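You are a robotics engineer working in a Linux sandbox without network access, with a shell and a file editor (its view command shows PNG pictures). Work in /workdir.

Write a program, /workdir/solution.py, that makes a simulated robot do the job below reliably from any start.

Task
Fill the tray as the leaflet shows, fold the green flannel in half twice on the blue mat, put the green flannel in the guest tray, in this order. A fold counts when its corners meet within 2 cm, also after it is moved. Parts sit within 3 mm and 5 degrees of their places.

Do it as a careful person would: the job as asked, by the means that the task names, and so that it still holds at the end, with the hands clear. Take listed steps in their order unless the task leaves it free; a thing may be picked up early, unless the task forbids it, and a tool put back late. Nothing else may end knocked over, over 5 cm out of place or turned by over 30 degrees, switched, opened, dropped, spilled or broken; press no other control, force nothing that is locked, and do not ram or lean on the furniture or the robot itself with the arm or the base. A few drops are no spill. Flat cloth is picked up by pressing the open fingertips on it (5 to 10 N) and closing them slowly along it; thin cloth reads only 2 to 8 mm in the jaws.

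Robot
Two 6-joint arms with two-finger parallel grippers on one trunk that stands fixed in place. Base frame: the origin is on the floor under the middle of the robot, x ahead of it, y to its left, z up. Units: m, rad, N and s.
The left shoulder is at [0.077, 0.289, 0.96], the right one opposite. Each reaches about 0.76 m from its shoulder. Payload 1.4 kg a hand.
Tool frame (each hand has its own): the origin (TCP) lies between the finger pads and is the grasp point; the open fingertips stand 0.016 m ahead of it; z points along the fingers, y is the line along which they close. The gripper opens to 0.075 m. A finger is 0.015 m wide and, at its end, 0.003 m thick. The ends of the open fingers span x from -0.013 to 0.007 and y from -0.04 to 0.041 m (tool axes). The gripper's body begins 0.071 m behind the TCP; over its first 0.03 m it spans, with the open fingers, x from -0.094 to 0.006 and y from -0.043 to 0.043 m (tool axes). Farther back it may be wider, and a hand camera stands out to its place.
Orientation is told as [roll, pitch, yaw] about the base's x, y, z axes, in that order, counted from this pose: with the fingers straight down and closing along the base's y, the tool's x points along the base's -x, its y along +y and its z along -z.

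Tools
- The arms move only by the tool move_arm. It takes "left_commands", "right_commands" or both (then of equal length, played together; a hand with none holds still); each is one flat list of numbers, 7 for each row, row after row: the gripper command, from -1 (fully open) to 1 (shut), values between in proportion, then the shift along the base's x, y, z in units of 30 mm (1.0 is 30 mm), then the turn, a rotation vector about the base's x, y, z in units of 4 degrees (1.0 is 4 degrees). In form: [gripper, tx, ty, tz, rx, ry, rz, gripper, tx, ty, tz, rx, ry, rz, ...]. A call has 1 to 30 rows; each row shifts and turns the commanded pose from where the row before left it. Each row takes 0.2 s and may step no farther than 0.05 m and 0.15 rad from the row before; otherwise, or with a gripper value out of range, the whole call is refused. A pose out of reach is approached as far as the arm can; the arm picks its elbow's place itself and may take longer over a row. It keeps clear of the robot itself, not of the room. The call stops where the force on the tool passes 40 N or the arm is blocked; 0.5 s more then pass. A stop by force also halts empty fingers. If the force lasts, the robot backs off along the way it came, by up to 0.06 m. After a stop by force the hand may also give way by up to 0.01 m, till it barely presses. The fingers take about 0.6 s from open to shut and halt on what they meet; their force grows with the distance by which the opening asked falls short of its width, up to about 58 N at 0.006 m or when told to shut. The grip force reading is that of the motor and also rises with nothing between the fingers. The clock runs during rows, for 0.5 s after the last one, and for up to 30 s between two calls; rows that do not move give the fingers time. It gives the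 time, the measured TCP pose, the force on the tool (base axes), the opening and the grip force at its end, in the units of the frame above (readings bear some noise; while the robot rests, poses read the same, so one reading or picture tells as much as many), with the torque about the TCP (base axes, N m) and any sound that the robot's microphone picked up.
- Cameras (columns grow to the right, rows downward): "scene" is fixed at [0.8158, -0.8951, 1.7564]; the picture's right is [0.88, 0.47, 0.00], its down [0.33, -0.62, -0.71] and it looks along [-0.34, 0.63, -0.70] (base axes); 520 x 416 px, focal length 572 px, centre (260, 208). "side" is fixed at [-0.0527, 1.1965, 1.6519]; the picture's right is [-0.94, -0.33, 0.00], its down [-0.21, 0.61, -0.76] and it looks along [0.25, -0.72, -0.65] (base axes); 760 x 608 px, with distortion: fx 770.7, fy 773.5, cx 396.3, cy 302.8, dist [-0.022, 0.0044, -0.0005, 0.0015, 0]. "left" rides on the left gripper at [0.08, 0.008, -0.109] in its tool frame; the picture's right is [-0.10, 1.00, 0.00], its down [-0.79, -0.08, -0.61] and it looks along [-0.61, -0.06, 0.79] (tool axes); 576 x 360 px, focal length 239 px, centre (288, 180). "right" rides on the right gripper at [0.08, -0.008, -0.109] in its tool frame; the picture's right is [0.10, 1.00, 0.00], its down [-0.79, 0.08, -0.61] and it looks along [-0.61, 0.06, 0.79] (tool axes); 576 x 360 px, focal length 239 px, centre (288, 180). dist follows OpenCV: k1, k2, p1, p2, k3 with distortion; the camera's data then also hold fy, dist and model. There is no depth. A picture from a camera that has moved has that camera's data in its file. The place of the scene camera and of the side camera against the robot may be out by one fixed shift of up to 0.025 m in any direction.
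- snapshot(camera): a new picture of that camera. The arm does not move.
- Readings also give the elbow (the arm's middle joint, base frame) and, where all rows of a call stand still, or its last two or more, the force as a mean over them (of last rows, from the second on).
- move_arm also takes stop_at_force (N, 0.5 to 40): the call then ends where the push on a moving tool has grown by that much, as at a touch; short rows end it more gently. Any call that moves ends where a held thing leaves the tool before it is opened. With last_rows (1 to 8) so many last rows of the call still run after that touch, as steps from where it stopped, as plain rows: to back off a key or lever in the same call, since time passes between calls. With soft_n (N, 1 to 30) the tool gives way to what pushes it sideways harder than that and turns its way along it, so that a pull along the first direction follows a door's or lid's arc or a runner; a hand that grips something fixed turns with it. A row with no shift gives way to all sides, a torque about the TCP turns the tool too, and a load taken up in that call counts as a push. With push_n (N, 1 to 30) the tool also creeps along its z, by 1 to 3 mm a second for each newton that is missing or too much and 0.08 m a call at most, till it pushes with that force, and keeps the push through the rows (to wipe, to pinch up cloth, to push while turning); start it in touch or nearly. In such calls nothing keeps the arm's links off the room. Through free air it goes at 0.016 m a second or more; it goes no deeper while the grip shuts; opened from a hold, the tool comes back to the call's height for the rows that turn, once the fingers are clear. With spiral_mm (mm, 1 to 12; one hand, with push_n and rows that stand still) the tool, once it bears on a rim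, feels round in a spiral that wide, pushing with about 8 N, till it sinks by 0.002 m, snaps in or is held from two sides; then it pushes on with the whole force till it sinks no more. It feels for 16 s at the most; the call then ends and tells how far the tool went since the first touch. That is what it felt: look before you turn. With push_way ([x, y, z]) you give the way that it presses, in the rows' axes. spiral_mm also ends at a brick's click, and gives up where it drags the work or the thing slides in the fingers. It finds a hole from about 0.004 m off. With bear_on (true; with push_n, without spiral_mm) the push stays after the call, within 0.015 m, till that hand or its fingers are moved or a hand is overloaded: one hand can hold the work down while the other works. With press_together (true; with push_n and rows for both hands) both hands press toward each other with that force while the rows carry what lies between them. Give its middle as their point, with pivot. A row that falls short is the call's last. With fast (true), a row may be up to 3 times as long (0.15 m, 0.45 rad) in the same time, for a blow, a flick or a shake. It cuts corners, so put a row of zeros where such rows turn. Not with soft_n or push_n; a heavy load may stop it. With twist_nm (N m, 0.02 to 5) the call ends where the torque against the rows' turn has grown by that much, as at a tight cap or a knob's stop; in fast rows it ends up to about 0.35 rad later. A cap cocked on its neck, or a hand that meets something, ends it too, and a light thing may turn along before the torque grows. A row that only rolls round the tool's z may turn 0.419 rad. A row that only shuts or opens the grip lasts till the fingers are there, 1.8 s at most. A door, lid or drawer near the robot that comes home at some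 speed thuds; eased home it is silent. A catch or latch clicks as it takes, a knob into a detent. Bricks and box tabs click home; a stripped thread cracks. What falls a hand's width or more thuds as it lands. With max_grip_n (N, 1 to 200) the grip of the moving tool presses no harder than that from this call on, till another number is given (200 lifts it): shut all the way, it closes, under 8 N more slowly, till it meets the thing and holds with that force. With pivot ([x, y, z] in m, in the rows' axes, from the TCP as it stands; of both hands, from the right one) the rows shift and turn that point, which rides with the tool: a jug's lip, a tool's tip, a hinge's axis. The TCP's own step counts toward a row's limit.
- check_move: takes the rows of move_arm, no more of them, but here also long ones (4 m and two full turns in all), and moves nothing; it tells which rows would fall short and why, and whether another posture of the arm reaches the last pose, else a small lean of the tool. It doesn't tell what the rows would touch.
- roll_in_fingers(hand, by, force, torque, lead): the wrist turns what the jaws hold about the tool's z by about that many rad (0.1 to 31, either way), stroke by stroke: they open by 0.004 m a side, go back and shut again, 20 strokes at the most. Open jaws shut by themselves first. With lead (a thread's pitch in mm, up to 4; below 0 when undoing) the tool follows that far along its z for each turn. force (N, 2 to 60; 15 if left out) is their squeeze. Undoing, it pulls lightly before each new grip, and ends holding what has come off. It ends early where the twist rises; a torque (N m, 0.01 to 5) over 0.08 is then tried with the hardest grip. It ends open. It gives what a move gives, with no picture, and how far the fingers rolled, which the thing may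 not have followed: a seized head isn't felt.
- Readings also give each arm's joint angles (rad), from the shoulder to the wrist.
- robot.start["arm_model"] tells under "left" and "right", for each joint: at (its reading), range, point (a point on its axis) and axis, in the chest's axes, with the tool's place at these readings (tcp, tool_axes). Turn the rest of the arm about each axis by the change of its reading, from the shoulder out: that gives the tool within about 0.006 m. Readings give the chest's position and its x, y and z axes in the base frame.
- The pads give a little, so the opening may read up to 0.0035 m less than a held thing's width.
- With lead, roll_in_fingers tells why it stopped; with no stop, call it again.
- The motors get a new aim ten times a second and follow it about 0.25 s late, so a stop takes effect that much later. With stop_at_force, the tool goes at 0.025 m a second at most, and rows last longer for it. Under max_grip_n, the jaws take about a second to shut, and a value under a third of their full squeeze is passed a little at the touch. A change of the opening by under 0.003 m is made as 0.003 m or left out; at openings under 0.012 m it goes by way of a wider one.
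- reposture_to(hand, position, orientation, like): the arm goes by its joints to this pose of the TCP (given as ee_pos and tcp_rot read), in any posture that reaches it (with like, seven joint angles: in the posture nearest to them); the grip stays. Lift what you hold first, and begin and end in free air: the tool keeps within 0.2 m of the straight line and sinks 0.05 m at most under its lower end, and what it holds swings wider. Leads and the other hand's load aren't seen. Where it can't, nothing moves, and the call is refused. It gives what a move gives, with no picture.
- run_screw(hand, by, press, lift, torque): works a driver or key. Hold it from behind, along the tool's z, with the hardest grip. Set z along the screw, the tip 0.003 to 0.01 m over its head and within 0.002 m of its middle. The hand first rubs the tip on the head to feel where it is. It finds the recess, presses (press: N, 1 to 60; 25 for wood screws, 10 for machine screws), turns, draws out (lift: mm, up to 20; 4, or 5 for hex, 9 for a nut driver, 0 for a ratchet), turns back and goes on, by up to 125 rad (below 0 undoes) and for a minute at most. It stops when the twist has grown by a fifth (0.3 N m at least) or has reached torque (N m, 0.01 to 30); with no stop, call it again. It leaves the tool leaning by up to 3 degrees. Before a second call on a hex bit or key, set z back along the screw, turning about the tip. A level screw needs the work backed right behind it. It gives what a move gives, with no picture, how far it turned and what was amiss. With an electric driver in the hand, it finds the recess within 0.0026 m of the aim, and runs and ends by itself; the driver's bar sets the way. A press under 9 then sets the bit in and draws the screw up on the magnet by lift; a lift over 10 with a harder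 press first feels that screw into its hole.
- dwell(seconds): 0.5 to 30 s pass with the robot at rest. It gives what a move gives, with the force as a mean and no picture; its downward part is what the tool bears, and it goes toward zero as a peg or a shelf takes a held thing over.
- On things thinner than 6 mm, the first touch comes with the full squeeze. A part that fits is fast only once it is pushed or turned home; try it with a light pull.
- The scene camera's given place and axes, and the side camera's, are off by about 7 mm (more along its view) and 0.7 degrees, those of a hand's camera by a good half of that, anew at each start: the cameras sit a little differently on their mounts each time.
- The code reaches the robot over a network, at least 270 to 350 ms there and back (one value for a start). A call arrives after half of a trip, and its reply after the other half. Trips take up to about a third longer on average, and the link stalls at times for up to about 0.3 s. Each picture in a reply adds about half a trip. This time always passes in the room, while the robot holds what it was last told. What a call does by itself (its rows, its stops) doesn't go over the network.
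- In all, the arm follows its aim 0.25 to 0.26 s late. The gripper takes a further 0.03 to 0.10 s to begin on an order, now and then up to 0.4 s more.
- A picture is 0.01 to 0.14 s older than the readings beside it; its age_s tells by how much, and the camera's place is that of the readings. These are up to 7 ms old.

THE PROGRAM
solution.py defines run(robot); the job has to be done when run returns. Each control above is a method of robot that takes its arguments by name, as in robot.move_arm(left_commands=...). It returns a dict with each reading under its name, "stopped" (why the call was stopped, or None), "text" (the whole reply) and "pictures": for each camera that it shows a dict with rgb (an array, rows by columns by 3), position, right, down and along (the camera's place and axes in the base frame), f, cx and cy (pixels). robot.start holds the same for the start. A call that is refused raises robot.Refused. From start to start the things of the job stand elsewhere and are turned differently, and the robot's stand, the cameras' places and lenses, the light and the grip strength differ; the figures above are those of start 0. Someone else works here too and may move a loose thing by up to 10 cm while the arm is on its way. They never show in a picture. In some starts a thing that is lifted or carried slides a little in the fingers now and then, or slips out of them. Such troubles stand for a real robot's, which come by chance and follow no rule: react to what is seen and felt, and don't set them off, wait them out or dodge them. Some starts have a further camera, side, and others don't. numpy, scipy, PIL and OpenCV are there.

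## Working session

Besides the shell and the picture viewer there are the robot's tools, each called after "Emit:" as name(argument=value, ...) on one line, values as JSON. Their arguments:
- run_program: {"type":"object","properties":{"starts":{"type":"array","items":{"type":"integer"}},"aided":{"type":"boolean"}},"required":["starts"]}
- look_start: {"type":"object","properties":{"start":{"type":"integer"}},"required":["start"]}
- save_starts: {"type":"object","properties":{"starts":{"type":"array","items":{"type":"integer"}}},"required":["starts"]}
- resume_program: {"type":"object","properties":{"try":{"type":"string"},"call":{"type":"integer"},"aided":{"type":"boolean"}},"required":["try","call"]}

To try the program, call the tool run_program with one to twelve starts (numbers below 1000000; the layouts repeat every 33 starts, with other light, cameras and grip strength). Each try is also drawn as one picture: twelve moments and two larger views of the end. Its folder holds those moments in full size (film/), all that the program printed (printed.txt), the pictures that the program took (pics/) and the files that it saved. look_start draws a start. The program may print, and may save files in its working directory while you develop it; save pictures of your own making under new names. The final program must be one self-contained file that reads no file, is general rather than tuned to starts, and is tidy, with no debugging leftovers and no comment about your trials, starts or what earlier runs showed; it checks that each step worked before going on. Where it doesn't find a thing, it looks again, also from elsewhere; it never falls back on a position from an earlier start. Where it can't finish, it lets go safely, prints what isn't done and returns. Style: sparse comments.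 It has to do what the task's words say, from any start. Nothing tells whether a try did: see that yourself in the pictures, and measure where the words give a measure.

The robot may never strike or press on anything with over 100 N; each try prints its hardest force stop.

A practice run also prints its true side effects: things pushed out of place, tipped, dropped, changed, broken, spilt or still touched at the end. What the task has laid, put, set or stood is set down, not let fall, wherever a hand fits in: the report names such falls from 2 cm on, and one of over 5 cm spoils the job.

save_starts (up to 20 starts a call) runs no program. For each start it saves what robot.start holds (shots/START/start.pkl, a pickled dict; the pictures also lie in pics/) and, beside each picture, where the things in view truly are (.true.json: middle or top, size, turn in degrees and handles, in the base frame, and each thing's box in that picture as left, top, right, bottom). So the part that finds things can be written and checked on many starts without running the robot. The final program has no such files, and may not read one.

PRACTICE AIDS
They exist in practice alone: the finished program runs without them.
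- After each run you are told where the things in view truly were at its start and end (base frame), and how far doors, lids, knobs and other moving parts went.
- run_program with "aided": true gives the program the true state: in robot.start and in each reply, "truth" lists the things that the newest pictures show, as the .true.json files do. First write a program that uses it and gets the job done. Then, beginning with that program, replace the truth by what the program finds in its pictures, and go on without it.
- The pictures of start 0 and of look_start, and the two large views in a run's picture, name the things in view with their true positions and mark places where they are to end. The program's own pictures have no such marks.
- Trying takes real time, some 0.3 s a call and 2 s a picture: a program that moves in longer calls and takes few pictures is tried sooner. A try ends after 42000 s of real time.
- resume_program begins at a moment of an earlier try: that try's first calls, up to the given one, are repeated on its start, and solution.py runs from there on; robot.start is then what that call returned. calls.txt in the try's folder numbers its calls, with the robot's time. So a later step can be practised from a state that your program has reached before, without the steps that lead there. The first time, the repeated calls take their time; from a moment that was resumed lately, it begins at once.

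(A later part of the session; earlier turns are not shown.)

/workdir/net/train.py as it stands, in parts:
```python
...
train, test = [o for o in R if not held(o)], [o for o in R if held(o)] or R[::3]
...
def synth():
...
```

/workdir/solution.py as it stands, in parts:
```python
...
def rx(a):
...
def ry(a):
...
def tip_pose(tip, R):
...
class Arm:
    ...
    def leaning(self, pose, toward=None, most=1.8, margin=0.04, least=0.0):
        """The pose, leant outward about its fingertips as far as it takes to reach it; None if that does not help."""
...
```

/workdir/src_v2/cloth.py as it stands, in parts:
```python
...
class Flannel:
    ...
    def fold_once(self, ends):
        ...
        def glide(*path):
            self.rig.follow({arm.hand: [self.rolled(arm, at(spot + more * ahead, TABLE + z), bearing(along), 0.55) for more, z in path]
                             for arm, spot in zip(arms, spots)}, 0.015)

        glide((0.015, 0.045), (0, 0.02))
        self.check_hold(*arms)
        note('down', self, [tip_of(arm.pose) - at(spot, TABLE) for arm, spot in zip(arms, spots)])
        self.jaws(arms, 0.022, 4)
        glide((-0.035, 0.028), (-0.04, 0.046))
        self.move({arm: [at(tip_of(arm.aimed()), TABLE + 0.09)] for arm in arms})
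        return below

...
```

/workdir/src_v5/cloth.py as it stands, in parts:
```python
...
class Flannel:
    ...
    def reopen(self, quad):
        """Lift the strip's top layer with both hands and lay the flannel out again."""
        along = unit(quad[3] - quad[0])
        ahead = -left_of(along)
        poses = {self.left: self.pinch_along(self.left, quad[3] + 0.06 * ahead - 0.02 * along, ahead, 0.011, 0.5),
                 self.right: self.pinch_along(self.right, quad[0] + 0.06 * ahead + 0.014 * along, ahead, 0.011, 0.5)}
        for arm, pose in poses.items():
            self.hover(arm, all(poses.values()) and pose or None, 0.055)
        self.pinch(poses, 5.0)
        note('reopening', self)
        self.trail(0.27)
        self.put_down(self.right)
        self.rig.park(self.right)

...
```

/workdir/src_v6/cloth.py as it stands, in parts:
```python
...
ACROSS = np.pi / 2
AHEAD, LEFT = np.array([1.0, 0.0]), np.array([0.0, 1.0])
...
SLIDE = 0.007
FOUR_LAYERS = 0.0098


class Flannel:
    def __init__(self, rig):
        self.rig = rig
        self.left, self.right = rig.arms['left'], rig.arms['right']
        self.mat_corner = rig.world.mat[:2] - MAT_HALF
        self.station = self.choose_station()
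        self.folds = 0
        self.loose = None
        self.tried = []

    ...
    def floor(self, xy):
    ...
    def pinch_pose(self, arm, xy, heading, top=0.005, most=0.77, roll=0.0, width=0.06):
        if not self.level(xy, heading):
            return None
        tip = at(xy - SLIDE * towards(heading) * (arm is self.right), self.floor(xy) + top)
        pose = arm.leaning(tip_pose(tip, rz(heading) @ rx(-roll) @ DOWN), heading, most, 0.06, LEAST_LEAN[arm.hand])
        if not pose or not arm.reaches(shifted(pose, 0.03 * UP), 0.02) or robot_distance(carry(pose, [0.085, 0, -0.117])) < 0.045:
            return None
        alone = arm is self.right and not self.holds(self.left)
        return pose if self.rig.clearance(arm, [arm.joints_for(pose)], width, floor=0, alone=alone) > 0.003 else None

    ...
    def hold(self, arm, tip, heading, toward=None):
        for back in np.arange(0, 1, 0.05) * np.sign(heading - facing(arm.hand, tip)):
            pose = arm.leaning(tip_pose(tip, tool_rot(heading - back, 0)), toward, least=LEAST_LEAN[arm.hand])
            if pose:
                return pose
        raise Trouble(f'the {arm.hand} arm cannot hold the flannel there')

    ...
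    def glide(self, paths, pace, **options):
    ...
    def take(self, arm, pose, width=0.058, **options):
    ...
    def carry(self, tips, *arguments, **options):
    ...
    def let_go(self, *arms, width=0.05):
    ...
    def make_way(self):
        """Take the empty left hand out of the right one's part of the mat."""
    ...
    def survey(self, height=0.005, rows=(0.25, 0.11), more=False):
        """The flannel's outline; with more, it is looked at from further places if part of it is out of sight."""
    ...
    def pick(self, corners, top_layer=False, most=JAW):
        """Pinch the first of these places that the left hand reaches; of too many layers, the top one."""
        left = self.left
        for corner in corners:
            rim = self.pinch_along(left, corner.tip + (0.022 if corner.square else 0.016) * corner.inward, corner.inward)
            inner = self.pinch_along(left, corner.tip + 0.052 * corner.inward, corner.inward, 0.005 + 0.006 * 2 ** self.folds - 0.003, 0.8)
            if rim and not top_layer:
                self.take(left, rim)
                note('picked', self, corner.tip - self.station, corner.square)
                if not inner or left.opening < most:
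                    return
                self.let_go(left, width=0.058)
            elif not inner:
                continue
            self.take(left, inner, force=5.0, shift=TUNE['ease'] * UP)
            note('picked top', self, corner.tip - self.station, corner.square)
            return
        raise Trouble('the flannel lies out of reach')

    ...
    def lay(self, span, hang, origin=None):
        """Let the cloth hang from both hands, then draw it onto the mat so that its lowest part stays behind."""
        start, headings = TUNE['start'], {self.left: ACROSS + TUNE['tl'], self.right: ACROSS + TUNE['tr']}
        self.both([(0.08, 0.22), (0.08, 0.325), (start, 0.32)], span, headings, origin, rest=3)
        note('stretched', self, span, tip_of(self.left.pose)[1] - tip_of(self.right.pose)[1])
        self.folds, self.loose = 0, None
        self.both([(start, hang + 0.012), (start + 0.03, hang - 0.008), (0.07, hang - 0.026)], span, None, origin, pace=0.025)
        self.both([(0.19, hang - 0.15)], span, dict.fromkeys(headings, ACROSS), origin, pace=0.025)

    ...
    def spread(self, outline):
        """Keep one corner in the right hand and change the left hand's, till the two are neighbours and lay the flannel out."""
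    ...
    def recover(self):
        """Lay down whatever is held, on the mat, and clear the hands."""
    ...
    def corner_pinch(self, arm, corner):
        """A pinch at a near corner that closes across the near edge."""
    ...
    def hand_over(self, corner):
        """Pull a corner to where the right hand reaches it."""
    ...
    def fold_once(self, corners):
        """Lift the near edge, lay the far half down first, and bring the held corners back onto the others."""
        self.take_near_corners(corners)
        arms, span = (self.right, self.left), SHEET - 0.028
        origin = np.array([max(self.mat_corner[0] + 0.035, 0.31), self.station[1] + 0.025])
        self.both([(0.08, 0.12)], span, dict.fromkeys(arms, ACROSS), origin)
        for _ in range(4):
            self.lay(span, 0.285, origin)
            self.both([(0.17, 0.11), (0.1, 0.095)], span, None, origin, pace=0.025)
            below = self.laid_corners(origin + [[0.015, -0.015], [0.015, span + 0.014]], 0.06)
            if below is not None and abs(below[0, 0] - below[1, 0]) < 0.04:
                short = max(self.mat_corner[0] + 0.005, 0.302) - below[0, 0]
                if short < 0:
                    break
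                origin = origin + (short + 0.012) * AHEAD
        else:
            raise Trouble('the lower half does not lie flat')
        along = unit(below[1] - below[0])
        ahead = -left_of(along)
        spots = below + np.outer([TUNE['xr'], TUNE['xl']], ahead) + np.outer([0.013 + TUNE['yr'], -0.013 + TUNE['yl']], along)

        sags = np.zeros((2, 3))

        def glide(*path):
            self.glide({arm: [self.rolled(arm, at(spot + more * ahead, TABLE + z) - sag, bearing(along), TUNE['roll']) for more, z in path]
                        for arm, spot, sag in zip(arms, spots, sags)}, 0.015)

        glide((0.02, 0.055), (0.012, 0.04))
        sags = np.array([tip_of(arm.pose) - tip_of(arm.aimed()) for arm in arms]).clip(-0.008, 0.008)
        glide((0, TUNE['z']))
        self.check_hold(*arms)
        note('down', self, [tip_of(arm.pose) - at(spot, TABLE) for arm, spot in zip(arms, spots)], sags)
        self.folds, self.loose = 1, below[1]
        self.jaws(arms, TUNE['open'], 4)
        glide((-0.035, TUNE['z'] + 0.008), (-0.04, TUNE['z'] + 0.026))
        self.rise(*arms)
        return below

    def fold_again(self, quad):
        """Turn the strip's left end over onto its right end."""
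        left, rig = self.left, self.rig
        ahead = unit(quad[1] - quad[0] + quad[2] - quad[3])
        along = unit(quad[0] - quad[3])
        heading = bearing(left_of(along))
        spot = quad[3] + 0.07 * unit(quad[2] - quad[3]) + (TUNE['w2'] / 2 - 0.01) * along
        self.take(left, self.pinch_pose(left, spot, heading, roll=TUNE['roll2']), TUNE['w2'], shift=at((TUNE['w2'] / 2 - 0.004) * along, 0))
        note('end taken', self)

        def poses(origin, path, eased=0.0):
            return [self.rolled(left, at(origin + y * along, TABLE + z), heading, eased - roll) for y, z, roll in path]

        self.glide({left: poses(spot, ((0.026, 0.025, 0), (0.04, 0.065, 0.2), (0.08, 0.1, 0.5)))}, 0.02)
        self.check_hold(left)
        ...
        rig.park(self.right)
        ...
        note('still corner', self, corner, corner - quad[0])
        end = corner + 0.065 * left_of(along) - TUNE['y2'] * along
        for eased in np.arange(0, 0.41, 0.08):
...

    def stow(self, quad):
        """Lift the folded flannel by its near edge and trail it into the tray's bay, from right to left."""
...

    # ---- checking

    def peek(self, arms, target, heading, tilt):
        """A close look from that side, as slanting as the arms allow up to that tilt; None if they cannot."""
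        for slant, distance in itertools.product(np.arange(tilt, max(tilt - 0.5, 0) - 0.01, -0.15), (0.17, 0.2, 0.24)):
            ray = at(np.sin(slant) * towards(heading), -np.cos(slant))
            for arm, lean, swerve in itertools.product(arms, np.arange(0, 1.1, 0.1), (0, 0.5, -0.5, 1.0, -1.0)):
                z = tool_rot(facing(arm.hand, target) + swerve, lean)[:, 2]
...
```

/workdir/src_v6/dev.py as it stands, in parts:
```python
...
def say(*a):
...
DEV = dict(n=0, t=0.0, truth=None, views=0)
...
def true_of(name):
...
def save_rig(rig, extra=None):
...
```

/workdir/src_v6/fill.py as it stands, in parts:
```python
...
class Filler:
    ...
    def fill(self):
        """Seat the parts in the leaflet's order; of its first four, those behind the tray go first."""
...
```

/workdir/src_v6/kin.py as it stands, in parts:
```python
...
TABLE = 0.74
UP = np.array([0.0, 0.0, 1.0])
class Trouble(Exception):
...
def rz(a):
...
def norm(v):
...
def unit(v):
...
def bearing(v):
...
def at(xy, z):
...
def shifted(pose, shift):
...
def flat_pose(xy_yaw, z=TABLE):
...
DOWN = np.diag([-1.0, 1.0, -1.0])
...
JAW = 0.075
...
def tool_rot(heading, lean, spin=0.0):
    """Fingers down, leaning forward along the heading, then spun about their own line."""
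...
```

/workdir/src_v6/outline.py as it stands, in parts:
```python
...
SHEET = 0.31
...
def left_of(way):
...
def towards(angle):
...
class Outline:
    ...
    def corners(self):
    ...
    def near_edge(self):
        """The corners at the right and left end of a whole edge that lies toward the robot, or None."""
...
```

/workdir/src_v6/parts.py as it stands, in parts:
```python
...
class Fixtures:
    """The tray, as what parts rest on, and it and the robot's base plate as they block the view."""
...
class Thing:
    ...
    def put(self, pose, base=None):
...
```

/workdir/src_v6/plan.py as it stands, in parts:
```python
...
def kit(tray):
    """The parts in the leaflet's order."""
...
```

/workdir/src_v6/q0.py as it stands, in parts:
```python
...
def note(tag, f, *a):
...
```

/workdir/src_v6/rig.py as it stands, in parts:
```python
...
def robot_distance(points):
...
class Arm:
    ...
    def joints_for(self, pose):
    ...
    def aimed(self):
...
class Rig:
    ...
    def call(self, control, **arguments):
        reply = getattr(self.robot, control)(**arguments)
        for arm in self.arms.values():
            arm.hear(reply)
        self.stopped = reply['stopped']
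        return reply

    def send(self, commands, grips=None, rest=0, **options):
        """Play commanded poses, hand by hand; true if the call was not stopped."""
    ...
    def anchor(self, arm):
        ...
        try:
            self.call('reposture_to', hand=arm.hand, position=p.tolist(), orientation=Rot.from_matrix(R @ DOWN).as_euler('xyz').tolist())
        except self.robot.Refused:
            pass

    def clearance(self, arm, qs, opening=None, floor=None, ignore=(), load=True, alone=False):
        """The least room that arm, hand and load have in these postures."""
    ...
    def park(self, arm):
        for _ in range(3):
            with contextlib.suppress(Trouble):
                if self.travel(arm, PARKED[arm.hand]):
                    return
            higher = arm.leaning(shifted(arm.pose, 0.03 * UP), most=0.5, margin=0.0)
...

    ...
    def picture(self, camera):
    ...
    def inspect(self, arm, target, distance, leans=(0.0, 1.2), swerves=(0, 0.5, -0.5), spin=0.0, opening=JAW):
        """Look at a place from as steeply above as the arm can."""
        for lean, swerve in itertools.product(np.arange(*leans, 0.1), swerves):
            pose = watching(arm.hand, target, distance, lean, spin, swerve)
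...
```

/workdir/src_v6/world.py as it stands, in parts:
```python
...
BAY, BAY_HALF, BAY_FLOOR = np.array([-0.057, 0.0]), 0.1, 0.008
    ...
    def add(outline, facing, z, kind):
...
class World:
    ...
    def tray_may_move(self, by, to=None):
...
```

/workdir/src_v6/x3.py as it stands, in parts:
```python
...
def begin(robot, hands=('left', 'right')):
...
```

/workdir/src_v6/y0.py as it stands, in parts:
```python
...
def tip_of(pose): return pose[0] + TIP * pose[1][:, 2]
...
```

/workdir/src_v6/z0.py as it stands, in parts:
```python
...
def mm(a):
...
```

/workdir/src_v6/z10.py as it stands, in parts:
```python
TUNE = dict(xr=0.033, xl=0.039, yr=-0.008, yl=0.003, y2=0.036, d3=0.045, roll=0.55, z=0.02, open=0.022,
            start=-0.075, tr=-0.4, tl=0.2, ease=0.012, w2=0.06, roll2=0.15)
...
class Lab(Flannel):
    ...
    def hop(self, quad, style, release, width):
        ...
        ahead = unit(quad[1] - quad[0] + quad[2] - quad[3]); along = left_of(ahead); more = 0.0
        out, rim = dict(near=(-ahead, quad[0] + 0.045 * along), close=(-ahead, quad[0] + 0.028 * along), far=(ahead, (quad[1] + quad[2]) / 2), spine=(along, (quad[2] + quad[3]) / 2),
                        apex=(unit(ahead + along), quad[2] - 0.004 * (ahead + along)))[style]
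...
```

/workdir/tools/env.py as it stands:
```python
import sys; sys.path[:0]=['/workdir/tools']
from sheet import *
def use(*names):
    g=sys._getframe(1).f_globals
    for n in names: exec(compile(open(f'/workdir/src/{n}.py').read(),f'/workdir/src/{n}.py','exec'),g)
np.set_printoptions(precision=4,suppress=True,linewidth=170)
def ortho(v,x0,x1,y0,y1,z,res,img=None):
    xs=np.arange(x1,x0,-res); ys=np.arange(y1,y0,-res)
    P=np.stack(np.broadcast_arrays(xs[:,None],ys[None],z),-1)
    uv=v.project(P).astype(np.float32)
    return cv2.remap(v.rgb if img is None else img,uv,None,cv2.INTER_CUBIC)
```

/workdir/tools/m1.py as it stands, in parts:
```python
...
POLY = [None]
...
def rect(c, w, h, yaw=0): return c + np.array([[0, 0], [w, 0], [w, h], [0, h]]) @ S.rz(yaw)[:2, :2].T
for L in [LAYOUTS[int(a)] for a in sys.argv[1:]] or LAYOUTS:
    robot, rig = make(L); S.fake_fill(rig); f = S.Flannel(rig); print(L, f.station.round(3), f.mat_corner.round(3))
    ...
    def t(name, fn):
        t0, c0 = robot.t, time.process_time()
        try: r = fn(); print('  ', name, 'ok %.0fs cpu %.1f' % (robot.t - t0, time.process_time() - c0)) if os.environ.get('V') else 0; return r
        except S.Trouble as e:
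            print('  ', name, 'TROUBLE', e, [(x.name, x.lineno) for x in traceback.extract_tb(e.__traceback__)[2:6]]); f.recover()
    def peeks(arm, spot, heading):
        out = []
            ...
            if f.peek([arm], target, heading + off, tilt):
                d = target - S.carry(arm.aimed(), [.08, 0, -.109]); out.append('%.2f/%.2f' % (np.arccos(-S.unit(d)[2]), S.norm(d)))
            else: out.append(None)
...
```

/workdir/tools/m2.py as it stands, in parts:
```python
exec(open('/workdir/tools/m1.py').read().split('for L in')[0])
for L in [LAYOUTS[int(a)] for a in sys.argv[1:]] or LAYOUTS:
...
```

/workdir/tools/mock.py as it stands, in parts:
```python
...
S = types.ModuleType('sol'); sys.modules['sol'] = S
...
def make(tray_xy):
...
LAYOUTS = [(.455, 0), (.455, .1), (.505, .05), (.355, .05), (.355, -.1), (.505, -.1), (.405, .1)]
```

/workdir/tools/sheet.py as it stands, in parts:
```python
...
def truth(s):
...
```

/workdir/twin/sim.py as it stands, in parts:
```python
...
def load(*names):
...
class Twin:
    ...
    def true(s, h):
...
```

```bash
cd /workdir; python - <<'E'
s=open('src/cloth.py').read()
def rep(a,b,c=1):
    global s
    assert s.count(a)>=1,a
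    s=s.replace(a,b)
rep("FOUR_LAYERS = 0.0098\n","FOUR_LAYERS = 0.0098\n# The packet, trailed by a point off its middle, lands turned by this much.\nSKEW = -0.14\n")
rep("self.rig.clearance(arm, [arm.joints_for(pose)], width, floor=0, alone=alone) > 0.003","self.rig.clearance(arm, [arm.joints_for(shifted(pose, 0.003 * UP))], width, floor=0, alone=alone) > 0.003")
rep("shift=TUNE['ease'] * UP","shift=0.012 * UP")
rep("start, headings = TUNE['start'], {self.left: ACROSS + TUNE['tl'], self.right: ACROSS + TUNE['tr']}","start, headings = -0.075, {self.left: ACROSS + 0.2, self.right: ACROSS - 0.4}")
rep("""        for _ in range(4):
            self.lay(span, 0.285, origin)
""","""        skewed = 0
        while True:
            self.lay(span, 0.285, origin)
""")
rep("""            if below is not None and abs(below[0, 0] - below[1, 0]) < 0.04:
                short = max(self.mat_corner[0] + 0.005, 0.302) - below[0, 0]
                if short < 0:
                    break
                origin = origin + (short + 0.012) * AHEAD
        else:
            raise Trouble('the lower half does not lie flat')
""","""            if below is None or abs(below[0, 0] - below[1, 0]) > 0.04:
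                skewed += 1
            elif below[0, 0] < nearest:
                origin = origin + (nearest - below[0, 0] + 0.012) * AHEAD
                skewed += 0.4
            else:
                break
            if skewed >= 2:
                raise Trouble('the lower half does not lie flat')
""")
rep("        skewed = 0\n","        nearest, skewed = max(self.mat_corner[0] + 0.005, 0.302), 0\n")
rep("""        spots = below + np.outer([TUNE['xr'], TUNE['xl']], ahead) + np.outer([0.013 + TUNE['yr'], -0.013 + TUNE['yl']], along)

        sags""","""        deeper = 0.4 * np.clip(below[:, 0] - origin[0] - 0.012, -0.02, 0.025)
        spots = below + np.outer([0.025, 0.033] + deeper, ahead) + np.outer([0.0, -0.014], along)
        sags""")
rep("TUNE['roll'])","0.55)")
rep("glide((0, TUNE['z']))","glide((0, 0.02))")
rep("TUNE['open']","0.022")
rep("glide((-0.035, TUNE['z'] + 0.008), (-0.04, TUNE['z'] + 0.026))","glide((-0.035, 0.028), (-0.04, 0.046))")
rep("(TUNE['w2'] / 2 - 0.01) * along","0.02 * along")
rep("roll=TUNE['roll2']), TUNE['w2'], shift=at((TUNE['w2'] / 2 - 0.004) * along, 0))","roll=0.25), 0.06, shift=at(0.026 * along, 0))")
rep("TUNE['y2'] * along","0.045 * along")
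a=s.index("    def stow(self, quad):"); b=s.index("    # ---- checking")
s=s[:a]+'''    def lay_out(self, afresh):
        """The two near corners of the flannel once it lies open; with afresh, it is spread even if it seems to."""
        outline = self.survey(0.005 + 0.005 * self.folds, more=True)
        for _ in range(4):
            ends = None if afresh or self.folds else outline.near_edge()
            note('SURVEY', self, ends and [c.tip - self.station for c in ends], outline.area / SHEET ** 2)
            if ends and self.corner_pinch(self.right, ends[0]):
                return ends
            if ends:
                self.hand_over(ends[0])
            else:
                outline, afresh = self.spread(outline), False
            if ends or not outline.near_edge():
                outline = self.survey(more=True)
        raise Trouble('the flannel does not come to lie open')

    def fold_twice(self, afresh):
        self.fold_once(self.lay_out(afresh))
        self.rig.park(self.right)
        quad = self.survey(0.008).quad()
        note('strip', self, quad - self.station)
        if np.abs(norm(np.roll(quad, -1, 0) - quad) - SHEET * np.array([0.5, 1, 0.5, 1])).max() > 0.035:
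            raise Trouble('the first fold is askew')
        self.fold_again(quad)
        return self.find_packet(quad[0] + 0.08)

    # ---- moving the folded flannel

    def in_bay(self, xy):
        return self.floor(xy) > TABLE

    def find_packet(self, centre):
        """Its corners, counterclockwise from the one where the flannel's four corners lie."""
        outline = self.survey(self.floor(centre) - TABLE + 0.014, (centre[1] - self.station[1] - 0.05,))
        quad = np.roll(outline.quad(), self.in_bay(centre), 0)
        self.loose = quad[0]
        if np.abs(norm(np.roll(quad, -1, 0) - quad) - SHEET / 2 - 0.005).max() > 0.04:
            raise Trouble('the flannel is not folded square')
        return quad

    def move_packet(self, quad, to_bay):
        """Lift the packet by the edge beside its loose corners, and trail it onto the mat or into the bay."""
        left, tray = self.left, self.rig.world.tray
        if to_bay:
            centre, yaw = carry(flat_pose(tray), at(BAY + [0.0, 0.002], 0))[:2], tray[2] - ACROSS - SKEW
        else:
            centre, yaw = np.maximum(self.station + [0.1, 0.12], [0.4, 0]), -SKEW
        ahead = unit(quad[1] - quad[0] + quad[2] - quad[3])
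        spot, heading = quad[0] + 0.045 * unit(quad[3] - quad[0]) + 0.026 * ahead, bearing(left_of(ahead))
        self.take(left, self.pinch_pose(left, spot, heading, 0.011, roll=0.2, width=JAW), JAW, force=8.0, shift=at(0.03 * ahead, 0))
        note('packet taken', self)
        lift = [at(spot + x * ahead, self.floor(spot) + z) for x, z in ((0.03, 0.045), (0.06, 0.12), (0.08, 0.19))]
        path = ((0.094, 0.19), (0.094, 0.135), (0.051, 0.115), (0.001, 0.065), (-0.014, 0.04), (-0.024, 0.042))
        points = carry((at(centre, self.floor(centre)), rz(yaw)), [(x, -0.033, z) for x, z in path])
        self.carry({left: lift}, pace=0.02)
        if to_bay != self.in_bay(spot):
            clear_of_parts = [min(lift[-1][0], points[0, 0]), max(lift[-1][1], points[0, 1]), TABLE + 0.2]
            self.carry({left: [clear_of_parts]}, {left: min(heading, yaw + ACROSS)}, pace=0.025)
        self.carry({left: points[:1]}, {left: yaw + ACROSS}, pace=0.025, rest=2)
        note('over bay', self)
        self.loose = centre + 0.11 * towards(yaw - 0.75 * np.pi)
        self.carry({left: points[1:]}, pace=0.015)
        self.let_go(left, width=0.06)
        self.rig.world.tray_may_move(0.001)
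        return self.find_packet(centre)

'''+s[b:]
s+='''
    def look_closely(self, quad):
        """Views of the loose corners from above and from both sides."""
        inward = unit(quad[2] - quad[0])
        arm = self.left if self.in_bay(quad.mean(0)) else self.right
        target = at(quad[0], self.floor(quad.mean(0)) + 0.012)
        if arm is self.right:
            self.make_way()
        views = [self.peek(arm, target, bearing(inward) + off, tilt) for off, tilt in ((0, 0.15), (0.7, 0.9), (0, 0.9), (-0.7, 0.9))]
        if arm is self.right:
            self.rig.park(arm)
        return [view for view in views if view]
'''
rep("def peek(self, arms, target","def peek(self, arm, target")
rep("as slanting as the arms allow up to that tilt; None if they cannot.","as slanting as the arm allows up to that tilt; None if there is none.")
rep("for arm, lean, swerve in itertools.product(arms, np.arange","for lean, swerve in itertools.product(np.arange")
open('src/cloth.py','w').write(s)
s=open('src/rig.py').read()
rep("""        reply = getattr(self.robot, control)(**arguments)
""","""        try:
            reply = getattr(self.robot, control)(**arguments)
        except self.robot.Refused as refusal:
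            for arm in self.arms.values():
                arm.aim, arm.unsure = arm.read, control == 'move_arm'
            raise Trouble(f'{control} was refused: {refusal}') from refusal
""")
rep("""        try:
            self.call('reposture_to', hand=arm.hand, position=p.tolist(), orientation=Rot.from_matrix(R @ DOWN).as_euler('xyz').tolist())
        except self.robot.Refused:
            pass
""","""        with contextlib.suppress(Trouble):
            self.call('reposture_to', hand=arm.hand, position=p.tolist(), orientation=Rot.from_matrix(R @ DOWN).as_euler('xyz').tolist())
""")
rep("""            for arm in self.arms.values():
                arm.aim, arm.unsure = arm.read, control == 'move_arm'
""","""            for arm in self.arms.values():
                if f'{arm.hand}_commands' in arguments:
                    arm.aim, arm.unsure = arm.read, True
""")
open('src/rig.py','w').write(s)
E
grep -n TUNE src/cloth.py; cat tools/mock.py; grep -h "cpu\|left out" runs/029_start*/say.txt | cut -c1-80 | head -30
```

```text
"""kinematic stand-in for the robot, to catch errors and reach problems offline"""
import sys, os, pickle, types, numpy as np
os.makedirs('/tmp/mock', exist_ok=True); os.chdir('/tmp/mock')
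if os.path.exists('say.txt'): os.remove('say.txt')
S = types.ModuleType('sol'); sys.modules['sol'] = S
exec(compile(open('/workdir/solution.py').read(), '/workdir/solution.py', 'exec'), S.__dict__)
from scipy.spatial.transform import Rotation as Rot
class Fake:
    class Refused(Exception): pass
    def __init__(s):
        s.pose = {h: S.PARKED[h] for h in S.SIDE}; s.open = {h: .075 for h in S.SIDE}; s.t = 0; s.trace = []
        s.start = pickle.load(open('/workdir/shots/0/start.pkl', 'rb')); s.start.update(s.reply())
    def reply(s):
        r = dict(t=s.t, stopped=None, text='')
        for h, (p, R) in s.pose.items():
            q = S.ik(h, (p, R)); assert q is not None, 'out of reach'
            r.update({h + '_joint angles': np.insert(q, 2, 0), h + '_ee_pos': p, h + '_tcp_rot': Rot.from_matrix(R @ S.DOWN).as_euler('xyz'),
                      h + '_opening': s.open[h], h + '_contact_force': [0, 0, 0]})
        return r
    def move_arm(s, left_commands=None, right_commands=None, **kw):
        n = len(left_commands or right_commands) // 7
        for k in range(n):
            for h, c in (('left', left_commands), ('right', right_commands)):
                if c:
                    row = np.array(c[7 * k:7 * k + 7]); assert abs(row[0]) <= 1, row
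                    s.pose[h] = S.nudged(s.pose[h], row[1:] * np.repeat([.03, np.radians(4)], 3)); s.open[h] = max(.075 * (1 - row[0]) / 2, .004)
            s.trace.append((dict(s.pose), dict(s.open)))
        s.t += .2 * n + .9
        return s.reply()
    def reposture_to(s, hand, position, orientation): return s.reply()
    def dwell(s, seconds): s.t += seconds; return s.reply()
def make(tray_xy):
    robot = Fake(); rig = S.Rig(robot)
    rig.world = S.World(np.r_[tray_xy, 0], np.r_[np.add(tray_xy, [.025, .425]), 0])
    rig.picture = lambda c: None
    rig.look = lambda arm: types.SimpleNamespace(n=0)
    for a in rig.arms.values(): a.unsure = False
    return robot, rig
LAYOUTS = [(.455, 0), (.455, .1), (.505, .05), (.355, .05), (.355, -.1), (.505, -.1), (.405, .1)]
[397 616s] cpu 27.190103488000002
[438 722s] cpu 34.117325215
[373 600s] cpu 27.046467989
[426 723s] cpu 33.543515292
[571 926s] cpu 39.03071591
[368 651s] cpu 34.859439041
[390 632s] cpu 29.875481111000003
[438 772s] cpu 46.699087268
[414 702s] cpu 29.762845092
[403 662s] cpu 30.316613416000003
[448 769s] cpu 35.1392586
[376 603s] cpu 26.743583066
```

```bash
cd /workdir; cat > src/z11.py <<'E'

def rel(rig, ids):
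    c = corners(rig)[ids]
    return mm(c[1:, :2] - c[0, :2]) + ' z' + mm(c[:, 2] - TABLE) + ' max ' + mm(norm(c[:, None, :2] - c[:, :2]).max())
def worst(rig):
    c = corners(rig)[:, :2]; return norm(c[:, None] - c).max()
def layer_ids():
    held = [a for a in DEV['log'] if a[0] == 'down'][-1]
    T, T2 = (norm(held[2] - tip_of(held[3][h][0])).argmin() for h in ('right', 'left'))
    return [(2 * T - T2) % 4, T, (2 * T2 - T) % 4, T2]
def tray_state(rig):
    t = true_of('guest tray')
    return t and mm(np.array(t['centre'])[:2] - DEV['tray'][:2]) + '%.1f' % t['yaw']
def measure(f, tag, q):
    rig, ids = f.rig, layer_ids(); bay = f.in_bay(q.mean(0))
    centre = carry(flat_pose(rig.world.tray), at(BAY, 0))[:2] if bay else np.maximum(f.station + [0.1, 0.12], [0.4, 0])
    say('STATE', tag, rel(rig, ids), 'quad', mm(q - centre), 'tray', tray_state(rig))
    views = f.look_closely(q)
    say('peek', 'BAY' if bay else 'F2', *[v.n for v in views], 'ids', *ids)
    note('state', f, tag, q, ids)
def cloth_lab(rig, until):
    f = Flannel(rig); rng = np.random.default_rng(int(rig.world.tray[0] * 1e6)); fails = 0
    say('station', f.station, f.mat_corner)
    while DEV['t'] < until - 150:
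        try:
            q = f.fold_twice(fails % 3 == 2); fails = 0
            measure(f, 'F2', q)
            for to_bay in [(1, 1, 0, 1, 0), (1, 1, 1, 0), (0, 1, 1, 0)][rng.integers(3)]:
                inside = f.in_bay(q.mean(0))
                if DEV['t'] > until or worst(rig) > 0.036 and not inside: break
                to_bay = bool(to_bay and worst(rig) < 0.036); TUNE['z'] = float(rng.choice([0.038, 0.052]))
                q = f.move_packet(q, to_bay)
                measure(f, 'HOP %s>%s %s' % ('mb'[inside], 'mb'[to_bay], mm(TUNE['z'])), q)
        except Exception as e:
            fails += 1
            note('TROUBLE', f, repr(e), [t.name for t in traceback.extract_tb(e.__traceback__)[1:6]])
            with contextlib.suppress(Trouble): f.recover()
TUNE = {}
def run(robot):
    rig = begin(robot); filler = Filler(rig)
    try: filler.fill()
    except Exception as e:
        say('FILL FAILED', traceback.format_exc()); return
    say('FILLED', [p.name for p in filler.parts if not p.seated])
    rig.lowest, rig.heap = TABLE, 0.0
    rig.send({hand: [arm.aim] for hand, arm in rig.arms.items()}, max_grip_n=200)
    save_rig(rig, DEV['tray'])
    cloth_lab(rig, min(DEV['t'] + 1450, 2200))
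    rig.picture('scene')
E
sed -i 's/(-0.024, 0.042))/(-0.024, TUNE["z"]))/' src/cloth.py
./mk.sh setup parts plan fill outline cloth z0 q0 z11 dev
cat > tools/m3.py <<'E'
exec(open('/workdir/tools/m1.py').read().split('for L in')[0])
for L in [LAYOUTS[int(a)] for a in sys.argv[1:]] or LAYOUTS:
    robot, rig = make(L); tray = S.Fixtures(rig.world)
    for part in S.kit(tray): part.put(part.seat, tray); rig.things.append(part)
    f = S.Flannel(rig); print(L, f.station.round(3), f.mat_corner.round(3)); S.TUNE['z'] = .038
    st = f.station; NEXT = [None]
    def note(tag, *a):
        if tag in ('over bay', 'down2'): POLY[0] = NEXT[0]
        if tag == 'down': POLY[0] = rect(np.array([x, st[1] + .01]), .158, .31); NEXT[0] = rect(POLY[0][0], .16, .16)
        if tag == 'stretched': POLY[0] = rect(np.array([x, st[1] + .01]), .31, .31)
    S.note = note
    def t(name, fn):
        t0, c0 = robot.t, time.process_time()
        try: r = fn(); print('  ', name, 'ok %.0fs cpu %.1f' % (robot.t - t0, time.process_time() - c0)) if os.environ.get('V') else 0; return r
        except S.Trouble as e:
            print('  ', name, 'TROUBLE', e, [(x.name, x.lineno) for x in traceback.extract_tb(e.__traceback__)[2:6]]); f.recover()
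    def close(q):
        out = []
        def look(arm):
            d = S.at(q[0], .752) - S.carry(arm.aimed(), [.08, 0, -.109]); out.append('%.2f/%.2f' % (np.arccos(-S.unit(d)[2]), S.norm(d))); return 1
        keep = rig.look; rig.look = look; t('close', lambda: f.look_closely(q)); rig.look = keep; print('    peeks', *out)
    x = max(f.mat_corner[0] + 0.035, 0.31) + .015
    POLY[0] = rect(st + [0.0, 0.01], .31, .31)
    q = t('fold', lambda: f.fold_twice(False)); close(q)
    bay = np.add(L, S.BAY); mat = np.maximum(st + [.1, .12], [.4, 0])
    for to_bay in (True, True, False, False):
        NEXT[0] = rect(bay - [.08, .085], .16, .16) if to_bay else rect(mat - [.073, .08], .16, .16)
        q = t('move %d' % to_bay, lambda: f.move_packet(q, to_bay))
        if q is None: break
        if to_bay: close(q)
E
cd tools; V=1 python m3.py 0; python m3.py 1 2 3 4 5 6
```

```text
2879 solution.py
(0.455, 0) [0.33  0.197] [0.27  0.145]
   fold ok 111s cpu 1.9
   close ok 25s cpu 0.9
    peeks 0.11/0.20 0.89/0.17 0.74/0.20 0.59/0.20
   move 1 ok 38s cpu 0.7
   close ok 11s cpu 0.7
    peeks 0.15/0.21 0.56/0.18 0.87/0.18 0.88/0.21
   move 1 ok 32s cpu 0.6
   close ok 11s cpu 0.7
    peeks 0.15/0.21 0.56/0.18 0.87/0.18 0.88/0.21
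   move 0 ok 40s cpu 0.4
   move 0 ok 31s cpu 0.4
(0.455, 0.1) [0.295 0.257] [0.27  0.245]
    peeks 0.11/0.20 0.89/0.20 0.73/0.20 0.58/0.20
    peeks 0.15/0.21 0.55/0.18 0.85/0.18 0.87/0.18
    peeks 0.15/0.21 0.55/0.18 0.85/0.18 0.87/0.18
(0.505, 0.05) [0.348 0.215] [0.32  0.195]
    peeks 0.11/0.20 0.89/0.17 0.88/0.20 0.73/0.20
    peeks 0.15/0.21 0.87/0.18 0.84/0.18 0.86/0.18
    peeks 0.15/0.21 0.87/0.18 0.84/0.18 0.86/0.18
(0.355, 0.05) [0.295 0.247] [0.17  0.195]
    peeks 0.11/0.20 0.88/0.17 0.73/0.20 0.58/0.20
   move 1 TROUBLE the left hand has no room [('move_packet', 2678), ('carry', 2304), ('move', 2301), ('glide', 2245)]
(0.355, -0.1) [0.295 0.15 ] [0.17  0.045]
    peeks 0.11/0.20 0.89/0.17 0.74/0.20 0.59/0.20
   move 1 TROUBLE the left hand has no room [('move_packet', 2678), ('carry', 2304), ('move', 2301), ('glide', 2245)]
(0.505, -0.1) [0.38 0.15] [0.32  0.045]
    peeks 0.11/0.20 0.90/0.17 0.88/0.17 0.74/0.20
    peeks 0.18/0.21 0.84/0.18 0.86/0.18 0.89/0.18
    peeks 0.18/0.21 0.84/0.18 0.86/0.18 0.89/0.18
(0.405, 0.1) [0.295 0.257] [0.22  0.245]
    peeks 0.11/0.20 0.89/0.20 0.73/0.20 0.58/0.20
    peeks 0.15/0.21 0.58/0.25 0.42/0.18 0.86/0.18
    peeks 0.15/0.21 0.58/0.25 0.42/0.18 0.86/0.18
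```

```bash
cd /workdir; sed -n 2678p solution.py; cat > tools/m4.py <<'E'
exec(open('/workdir/tools/m1.py').read().split('for L in')[0])
for L in [(.355,.05),(.355,-.1),(.355,.1),(.38,0),(.405,.1)]:
    robot, rig = make(L); tray = S.Fixtures(rig.world)
    for part in S.kit(tray): part.put(part.seat, tray); rig.things.append(part)
    f = S.Flannel(rig); a = f.left; print(L)
    for name, dy, z, roll in (('start', -.094, .19, 0), ('low', -.094, .135, 0), ('mid', 0, .065, 0), ('end', .024, .04, 0), ('pinch', .047, .011, .2)):
      for dx in (-.033, -.013):
        out = []
        for heading in (0.0, .14, -.3, np.pi):
          for lean in (0, -.15, -.3):
            tip = S.at(np.add(L, S.BAY) + [dx, dy], .748 + z)
            pose = a.leaning(S.tip_pose(tip, S.ry(-lean) @ S.rz(heading) @ S.rx(-roll * np.cos(heading)) @ S.DOWN), -np.pi / 2, .8)
            out.append('  -  ' if not pose else '%5.0f' % (1e3 * rig.clearance(a, [a.joints_for(S.shifted(pose, .003 * S.UP))], .075 if roll else .01, floor=0, alone=True)))
          out.append('|')
        print('  %6s' % name, dx, *out)
E
cd tools; python m4.py; python - <<'E'
from env import *
import collections
print(sorted(collections.Counter(round(float([t for t in truth(s) if t['name']=='guest tray'][0]['centre'][0]),3) for s in range(33)).items()))
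E
```

```text
        self.carry({left: points[1:]}, pace=0.015)
(0.355, 0.05)
   start -0.033   105   105   105 |   104   104   105 |   103   104   105 |    99   -     -   |
   start -0.013   124   124   124 |   123   123   123 |   121   122   123 |   -     -     -   |
     low -0.033    93    96    96 |    92    95    95 |    93    94    94 |    47   -     -   |
     low -0.013    98   116   104 |    98   115   107 |   100   114   108 |   -     -     -   |
     mid -0.033    26    46    61 |    26    46    60 |    29    49    59 |   -     -     -   |
     mid -0.013    37    59    51 |    37    59    54 |    41    63    54 |   -     -     -   |
     end -0.033     5    28    41 |     5    27    41 |     9    32    40 |   -     -     -   |
     end -0.013    20    42    41 |    20    42    41 |    26    42    40 |   -     -     -   |
   pinch -0.033    -7     4     4 |   -11     5     2 |     6     4     1 |   -     -     -   |
   pinch -0.013     6     4     4 |     5     5     2 |     6     4     1 |   -     -     -   |
(0.355, -0.1)
   start -0.033   104   104   104 |   103   103   103 |   104   104   105 |    88   102   -   |
   start -0.013   123   123   123 |   122   122   122 |   122   123   124 |    99   112   -   |
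     low -0.033    87    96    96 |    91    95    95 |    80    92    94 |    44    59   -   |
     low -0.013    91   105    89 |    95   109    89 |    84    98    99 |    52    68   -   |
     mid -0.033    26    46    61 |    26    46    60 |    29    49    59 |     7    18   -   |
     mid -0.013    37    59    52 |    37    59    54 |    41    63    56 |    27   -     -   |
     end -0.033     5    28    41 |     5    27    41 |     9    32    40 |     7   -     -   |
     end -0.013    20    42    41 |    20    42    41 |    26    42    40 |    27   -     -   |
   pinch -0.033    -7     4     4 |   -11     5     2 |     6     4     1 |     6   -     -   |
   pinch -0.013     6     4     4 |     5     5     2 |     6     4     1 |   -18   -     -   |
(0.355, 0.1)
   start -0.033   105   105   106 |   104   104   105 |   103   103   104 |   -     -     -   |
   start -0.013   124   124   124 |   123   123   123 |   121   122   123 |   -     -     -   |
     low -0.033    93    96    96 |    92    95    95 |    93    94    94 |   -     -     -   |
     low -0.013    98   116   105 |    98   115   107 |   100   114   108 |   -     -     -   |
     mid -0.033    26    46    61 |    26    46    60 |    29    49    59 |   -     -     -   |
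     mid -0.013    37    59    51 |    37    59    54 |    41    63    54 |   -     -     -   |
     end -0.033     5    28    41 |     5    27    41 |     9    32    40 |   -     -     -   |
     end -0.013    20    42    41 |    20    42    41 |    26    42    40 |   -     -     -   |
   pinch -0.033    -7     4     4 |   -11     5     2 |     6     4     1 |   -     -     -   |
   pinch -0.013     6     4     4 |     5     5     2 |     6     4     1 |   -     -     -   |
(0.38, 0)
   start -0.033   128   128   128 |   127   127   128 |   126   127   128 |   107   -     -   |
   start -0.013   147   147   146 |   146   146   146 |   145   146   147 |   -     -     -   |
     low -0.033   100   117   109 |   100   117   111 |   102   116   114 |    58   -     -   |
     low -0.013   109   116    98 |   109   116    99 |   111   116   105 |   -     -     -   |
     mid -0.033    40    61    61 |    40    60    60 |    45    59    59 |   -     -     -   |
     mid -0.013    55    65    51 |    55    67    54 |    60    67    54 |   -     -     -   |
     end -0.033    25    42    41 |    25    42    41 |    30    42    40 |   -     -     -   |
     end -0.013    43    42    41 |    43    42    41 |    43    42    40 |   -     -     -   |
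   pinch -0.033     6     4     4 |     5     5     2 |     6     4     1 |   -     -     -   |
   pinch -0.013     6     4     4 |     5     5     2 |     6     4     1 |   -     -     -   |
(0.405, 0.1)
   start -0.033   152   152   152 |   151   151   152 |   150   151   151 |   -     -     -   |
   start -0.013   169   171   149 |   169   171   149 |   169   170   157 |   -     -     -   |
     low -0.033   111   117   113 |   111   117   115 |   115   117   115 |   -     -     -   |
     low -0.013   118   117   102 |   118   117   105 |   118   117   107 |   -     -     -   |
     mid -0.033    59    61    61 |    59    60    60 |    58    59    59 |   -     -     -   |
     mid -0.013    68    65    51 |    68    67    54 |    68    67    54 |   -     -     -   |
     end -0.033    43    42    41 |    43    42    41 |    43    42    40 |   -     -     -   |
     end -0.013    43    42    41 |    43    42    41 |    43    42    40 |   -     -     -   |
   pinch -0.033     6     4     4 |     5     5     2 |     6     4     1 |   -     -     -   |
   pinch -0.013     6     4     4 |     5     5     2 |     6     4     1 |   -     -     -   |Traceback (most recent call last):
  File "<stdin>", line 3, in <module>
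    self.update(iterable, **kwds)
    ~~~~~~~~~~~^^^^^^^^^^^^^^^^^^
    _count_elements(self, iterable)
    ~~~~~~~~~~~~~~~^^^^^^^^^^^^^^^^
  File "<stdin>", line 3, in <genexpr>
TypeError: string indices must be integers, not 'str'
```

```bash
cd /workdir; python - <<'E'
s=open('src/cloth.py').read()
def rep(a,b,c=1):
    global s
    assert s.count(a)>=1,a
    s=s.replace(a,b)
rep('''class Flannel:
''','''def off_the_plate(pose):
    """The pose, tipped about its fingertips till its camera keeps clear of the robot's base plate."""
    for tilt in np.arange(0, 0.31, 0.02):
        tipped = tip_pose(tip_of(pose), ry(tilt) @ pose[1])
        if robot_distance(carry(tipped, [0.085, 0, -0.117])) > 0.047:
            break
    return tipped


class Flannel:
''')
rep("arm.leaning(tip_pose(tip, rz(heading) @ rx(-roll) @ DOWN), heading, most","arm.leaning(off_the_plate(tip_pose(tip, rz(heading) @ rx(-roll) @ DOWN)), heading, most")
rep("arm.leaning(tip_pose(tip, tool_rot(heading - back, 0)), toward,","arm.leaning(off_the_plate(tip_pose(tip, tool_rot(heading - back, 0))), toward,")
open('src/cloth.py','w').write(s)
E
./mk.sh setup parts plan fill outline cloth z0 q0 z11 dev; cd tools; python m3.py 3 4 6 0; sed -i 's/^LAYOUTS = .*/LAYOUTS = [(.455, 0), (.455, .1), (.505, .05), (.355, .05), (.355, -.1), (.505, -.1), (.405, .1), (.355, .1)]/' mock.py; python m3.py 7; sed -i 's/    def peeks(arm/    def peeks_(arm/' m1.py; tail -12 m1.py
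```

```text
2888 solution.py
(0.355, 0.05) [0.295 0.247] [0.17  0.195]
    peeks 0.11/0.20 0.88/0.17 0.73/0.20 0.58/0.20
    peeks 0.15/0.21 0.43/0.25 0.43/0.25 0.71/0.25
   move 1 TROUBLE the left hand cannot pinch the flannel where it lies [('move_packet', 2675), ('take', 2286), ('hover', 2267)]
(0.355, -0.1) [0.295 0.15 ] [0.17  0.045]
    peeks 0.11/0.20 0.89/0.17 0.74/0.20 0.59/0.20
    peeks 0.15/0.21 0.43/0.25 0.57/0.25 0.71/0.25
   move 1 TROUBLE the left hand cannot pinch the flannel where it lies [('move_packet', 2675), ('take', 2286), ('hover', 2267)]
(0.405, 0.1) [0.295 0.257] [0.22  0.245]
    peeks 0.11/0.20 0.89/0.20 0.73/0.20 0.58/0.20
    peeks 0.15/0.21 0.58/0.25 0.42/0.18 0.86/0.18
    peeks 0.15/0.21 0.58/0.25 0.42/0.18 0.86/0.18
(0.455, 0) [0.33  0.197] [0.27  0.145]
    peeks 0.11/0.20 0.89/0.17 0.74/0.20 0.59/0.20
    peeks 0.15/0.21 0.56/0.18 0.87/0.18 0.88/0.21
    peeks 0.15/0.21 0.56/0.18 0.87/0.18 0.88/0.21
(0.355, 0.1) [0.295 0.257] [0.17  0.245]
    peeks 0.11/0.20 0.89/0.20 0.73/0.20 0.58/0.20
    peeks 0.15/0.21 0.43/0.25 0.71/0.25
   move 1 TROUBLE the left hand cannot pinch the flannel where it lies [('move_packet', 2675), ('take', 2286), ('hover', 2267)]
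    t('fold_once', lambda: f.fold_once(ends)); t('peeks', lambda: peeks(f.left, POLY[0][3], -np.pi / 4)); t('peeks', lambda: peeks(f.right, POLY[0][0], np.pi / 4)); rig.park(f.right)
    for dx, dy, yaw in ((0, 0, 0), (.02, .02, .06), (-.025, -.02, -.08)):
        q = rect(np.array([x + dx, st[1] + .01 + dy]), .158, .31, yaw); POLY[0] = q
        f.survey(); t(f'reopen {dx}', lambda: f.reopen(q))
        t(f'fold_again {dx}', lambda: f.fold_again(q))
        q = rect(q[0], .158, .158, yaw); POLY[0] = q
        if not dx: f.make_way(); t('peeks', lambda: peeks(f.right, q[0], np.pi / 4)); rig.park(f.right)
        t(f'stow {dx}', lambda: f.stow(q))
    POLY[0] = rect(np.array(L) + S.BAY - .079, .158, .158)
    o = t('survey', lambda: f.survey(.022, (L[1] - st[1] - .02,)))
    t('peeks', lambda: peeks(f.left, POLY[0][3], -np.pi / 4))
    t('take out', lambda: (f.pick(o.grips(lambda s: -2 * S.norm(s - f.loose)), True), print('   out', (S.tip_of(f.left.pose)[:2] - POLY[0][3]).round(3)), f.lay_tail(st)))
```

```bash
cd /workdir; sed -i 's/arm.joints_for(shifted(pose, 0.003 \* UP))/arm.joints_for(shifted(pose, 0.006 * UP))/' src/cloth.py; ./mk.sh setup parts plan fill outline cloth z0 q0 z11 dev; cd tools; python m3.py 3 4 7; python - <<'E'
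import json,glob,collections
out=collections.defaultdict(list)
for s in range(33):
    t=json.load(open(glob.glob(f'/workdir/shots/{s}/pics/*scene*.true.json')[0]))
    t=t if isinstance(t,list) else next(v for v in t.values() if isinstance(v,list) and v and isinstance(v[0],dict))
    c=[a for a in t if a['name']=='guest tray'][0]['centre']; out[round(c[0],3)].append((s,round(c[1],2)))
for k in sorted(out): print(k,out[k])
E
python m2.py 0 2>&1 | head -5
```

```text
2888 solution.py
(0.355, 0.05) [0.295 0.247] [0.17  0.195]
    peeks 0.11/0.20 0.88/0.17 0.73/0.20 0.58/0.20
    peeks 0.15/0.21 0.43/0.25 0.43/0.25 0.71/0.25
    peeks 0.15/0.21 0.43/0.25 0.43/0.25 0.71/0.25
(0.355, -0.1) [0.295 0.15 ] [0.17  0.045]
    peeks 0.11/0.20 0.89/0.17 0.74/0.20 0.59/0.20
    peeks 0.15/0.21 0.43/0.25 0.57/0.25 0.71/0.25
    peeks 0.15/0.21 0.43/0.25 0.57/0.25 0.71/0.25
(0.355, 0.1) [0.295 0.257] [0.17  0.245]
    peeks 0.11/0.20 0.89/0.20 0.73/0.20 0.58/0.20
    peeks 0.15/0.21 0.43/0.25 0.71/0.25
    peeks 0.15/0.21 0.43/0.25 0.71/0.25
Traceback (most recent call last):
  File "/workdir/tools/m2.py", line 3, in <module>
    robot, rig = make(L); S.fake_fill(rig); f = S.Lab(rig); print(L, f.station.round(3), f.mat_corner.round(3))
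                          ^^^^^^^^^^^
AttributeError: module 'sol' has no attribute 'fake_fill'Traceback (most recent call last):
  File "<stdin>", line 6, in <module>
KeyError: 'centre'
```

```bash
cd /workdir/net; cat > go1.sh <<'E'
while pgrep -f synth.py >/dev/null; do sleep 10; done
export OPENBLAS_NUM_THREADS=1 OMP_NUM_THREADS=1
nice python train.py --name a --steps 50000 --hold all > a.log 2>&1 &
nice python train.py --name s --steps 70000 --cfg 12,24,32,1,2,1 --hold all > s.log 2>&1 &
for i in $(seq 200); do free -m | sed -n 2p; sleep 60; done > mem.log
wait
E
nohup setsid bash go1.sh >/dev/null 2>&1 &
```

```text
(no output)
```

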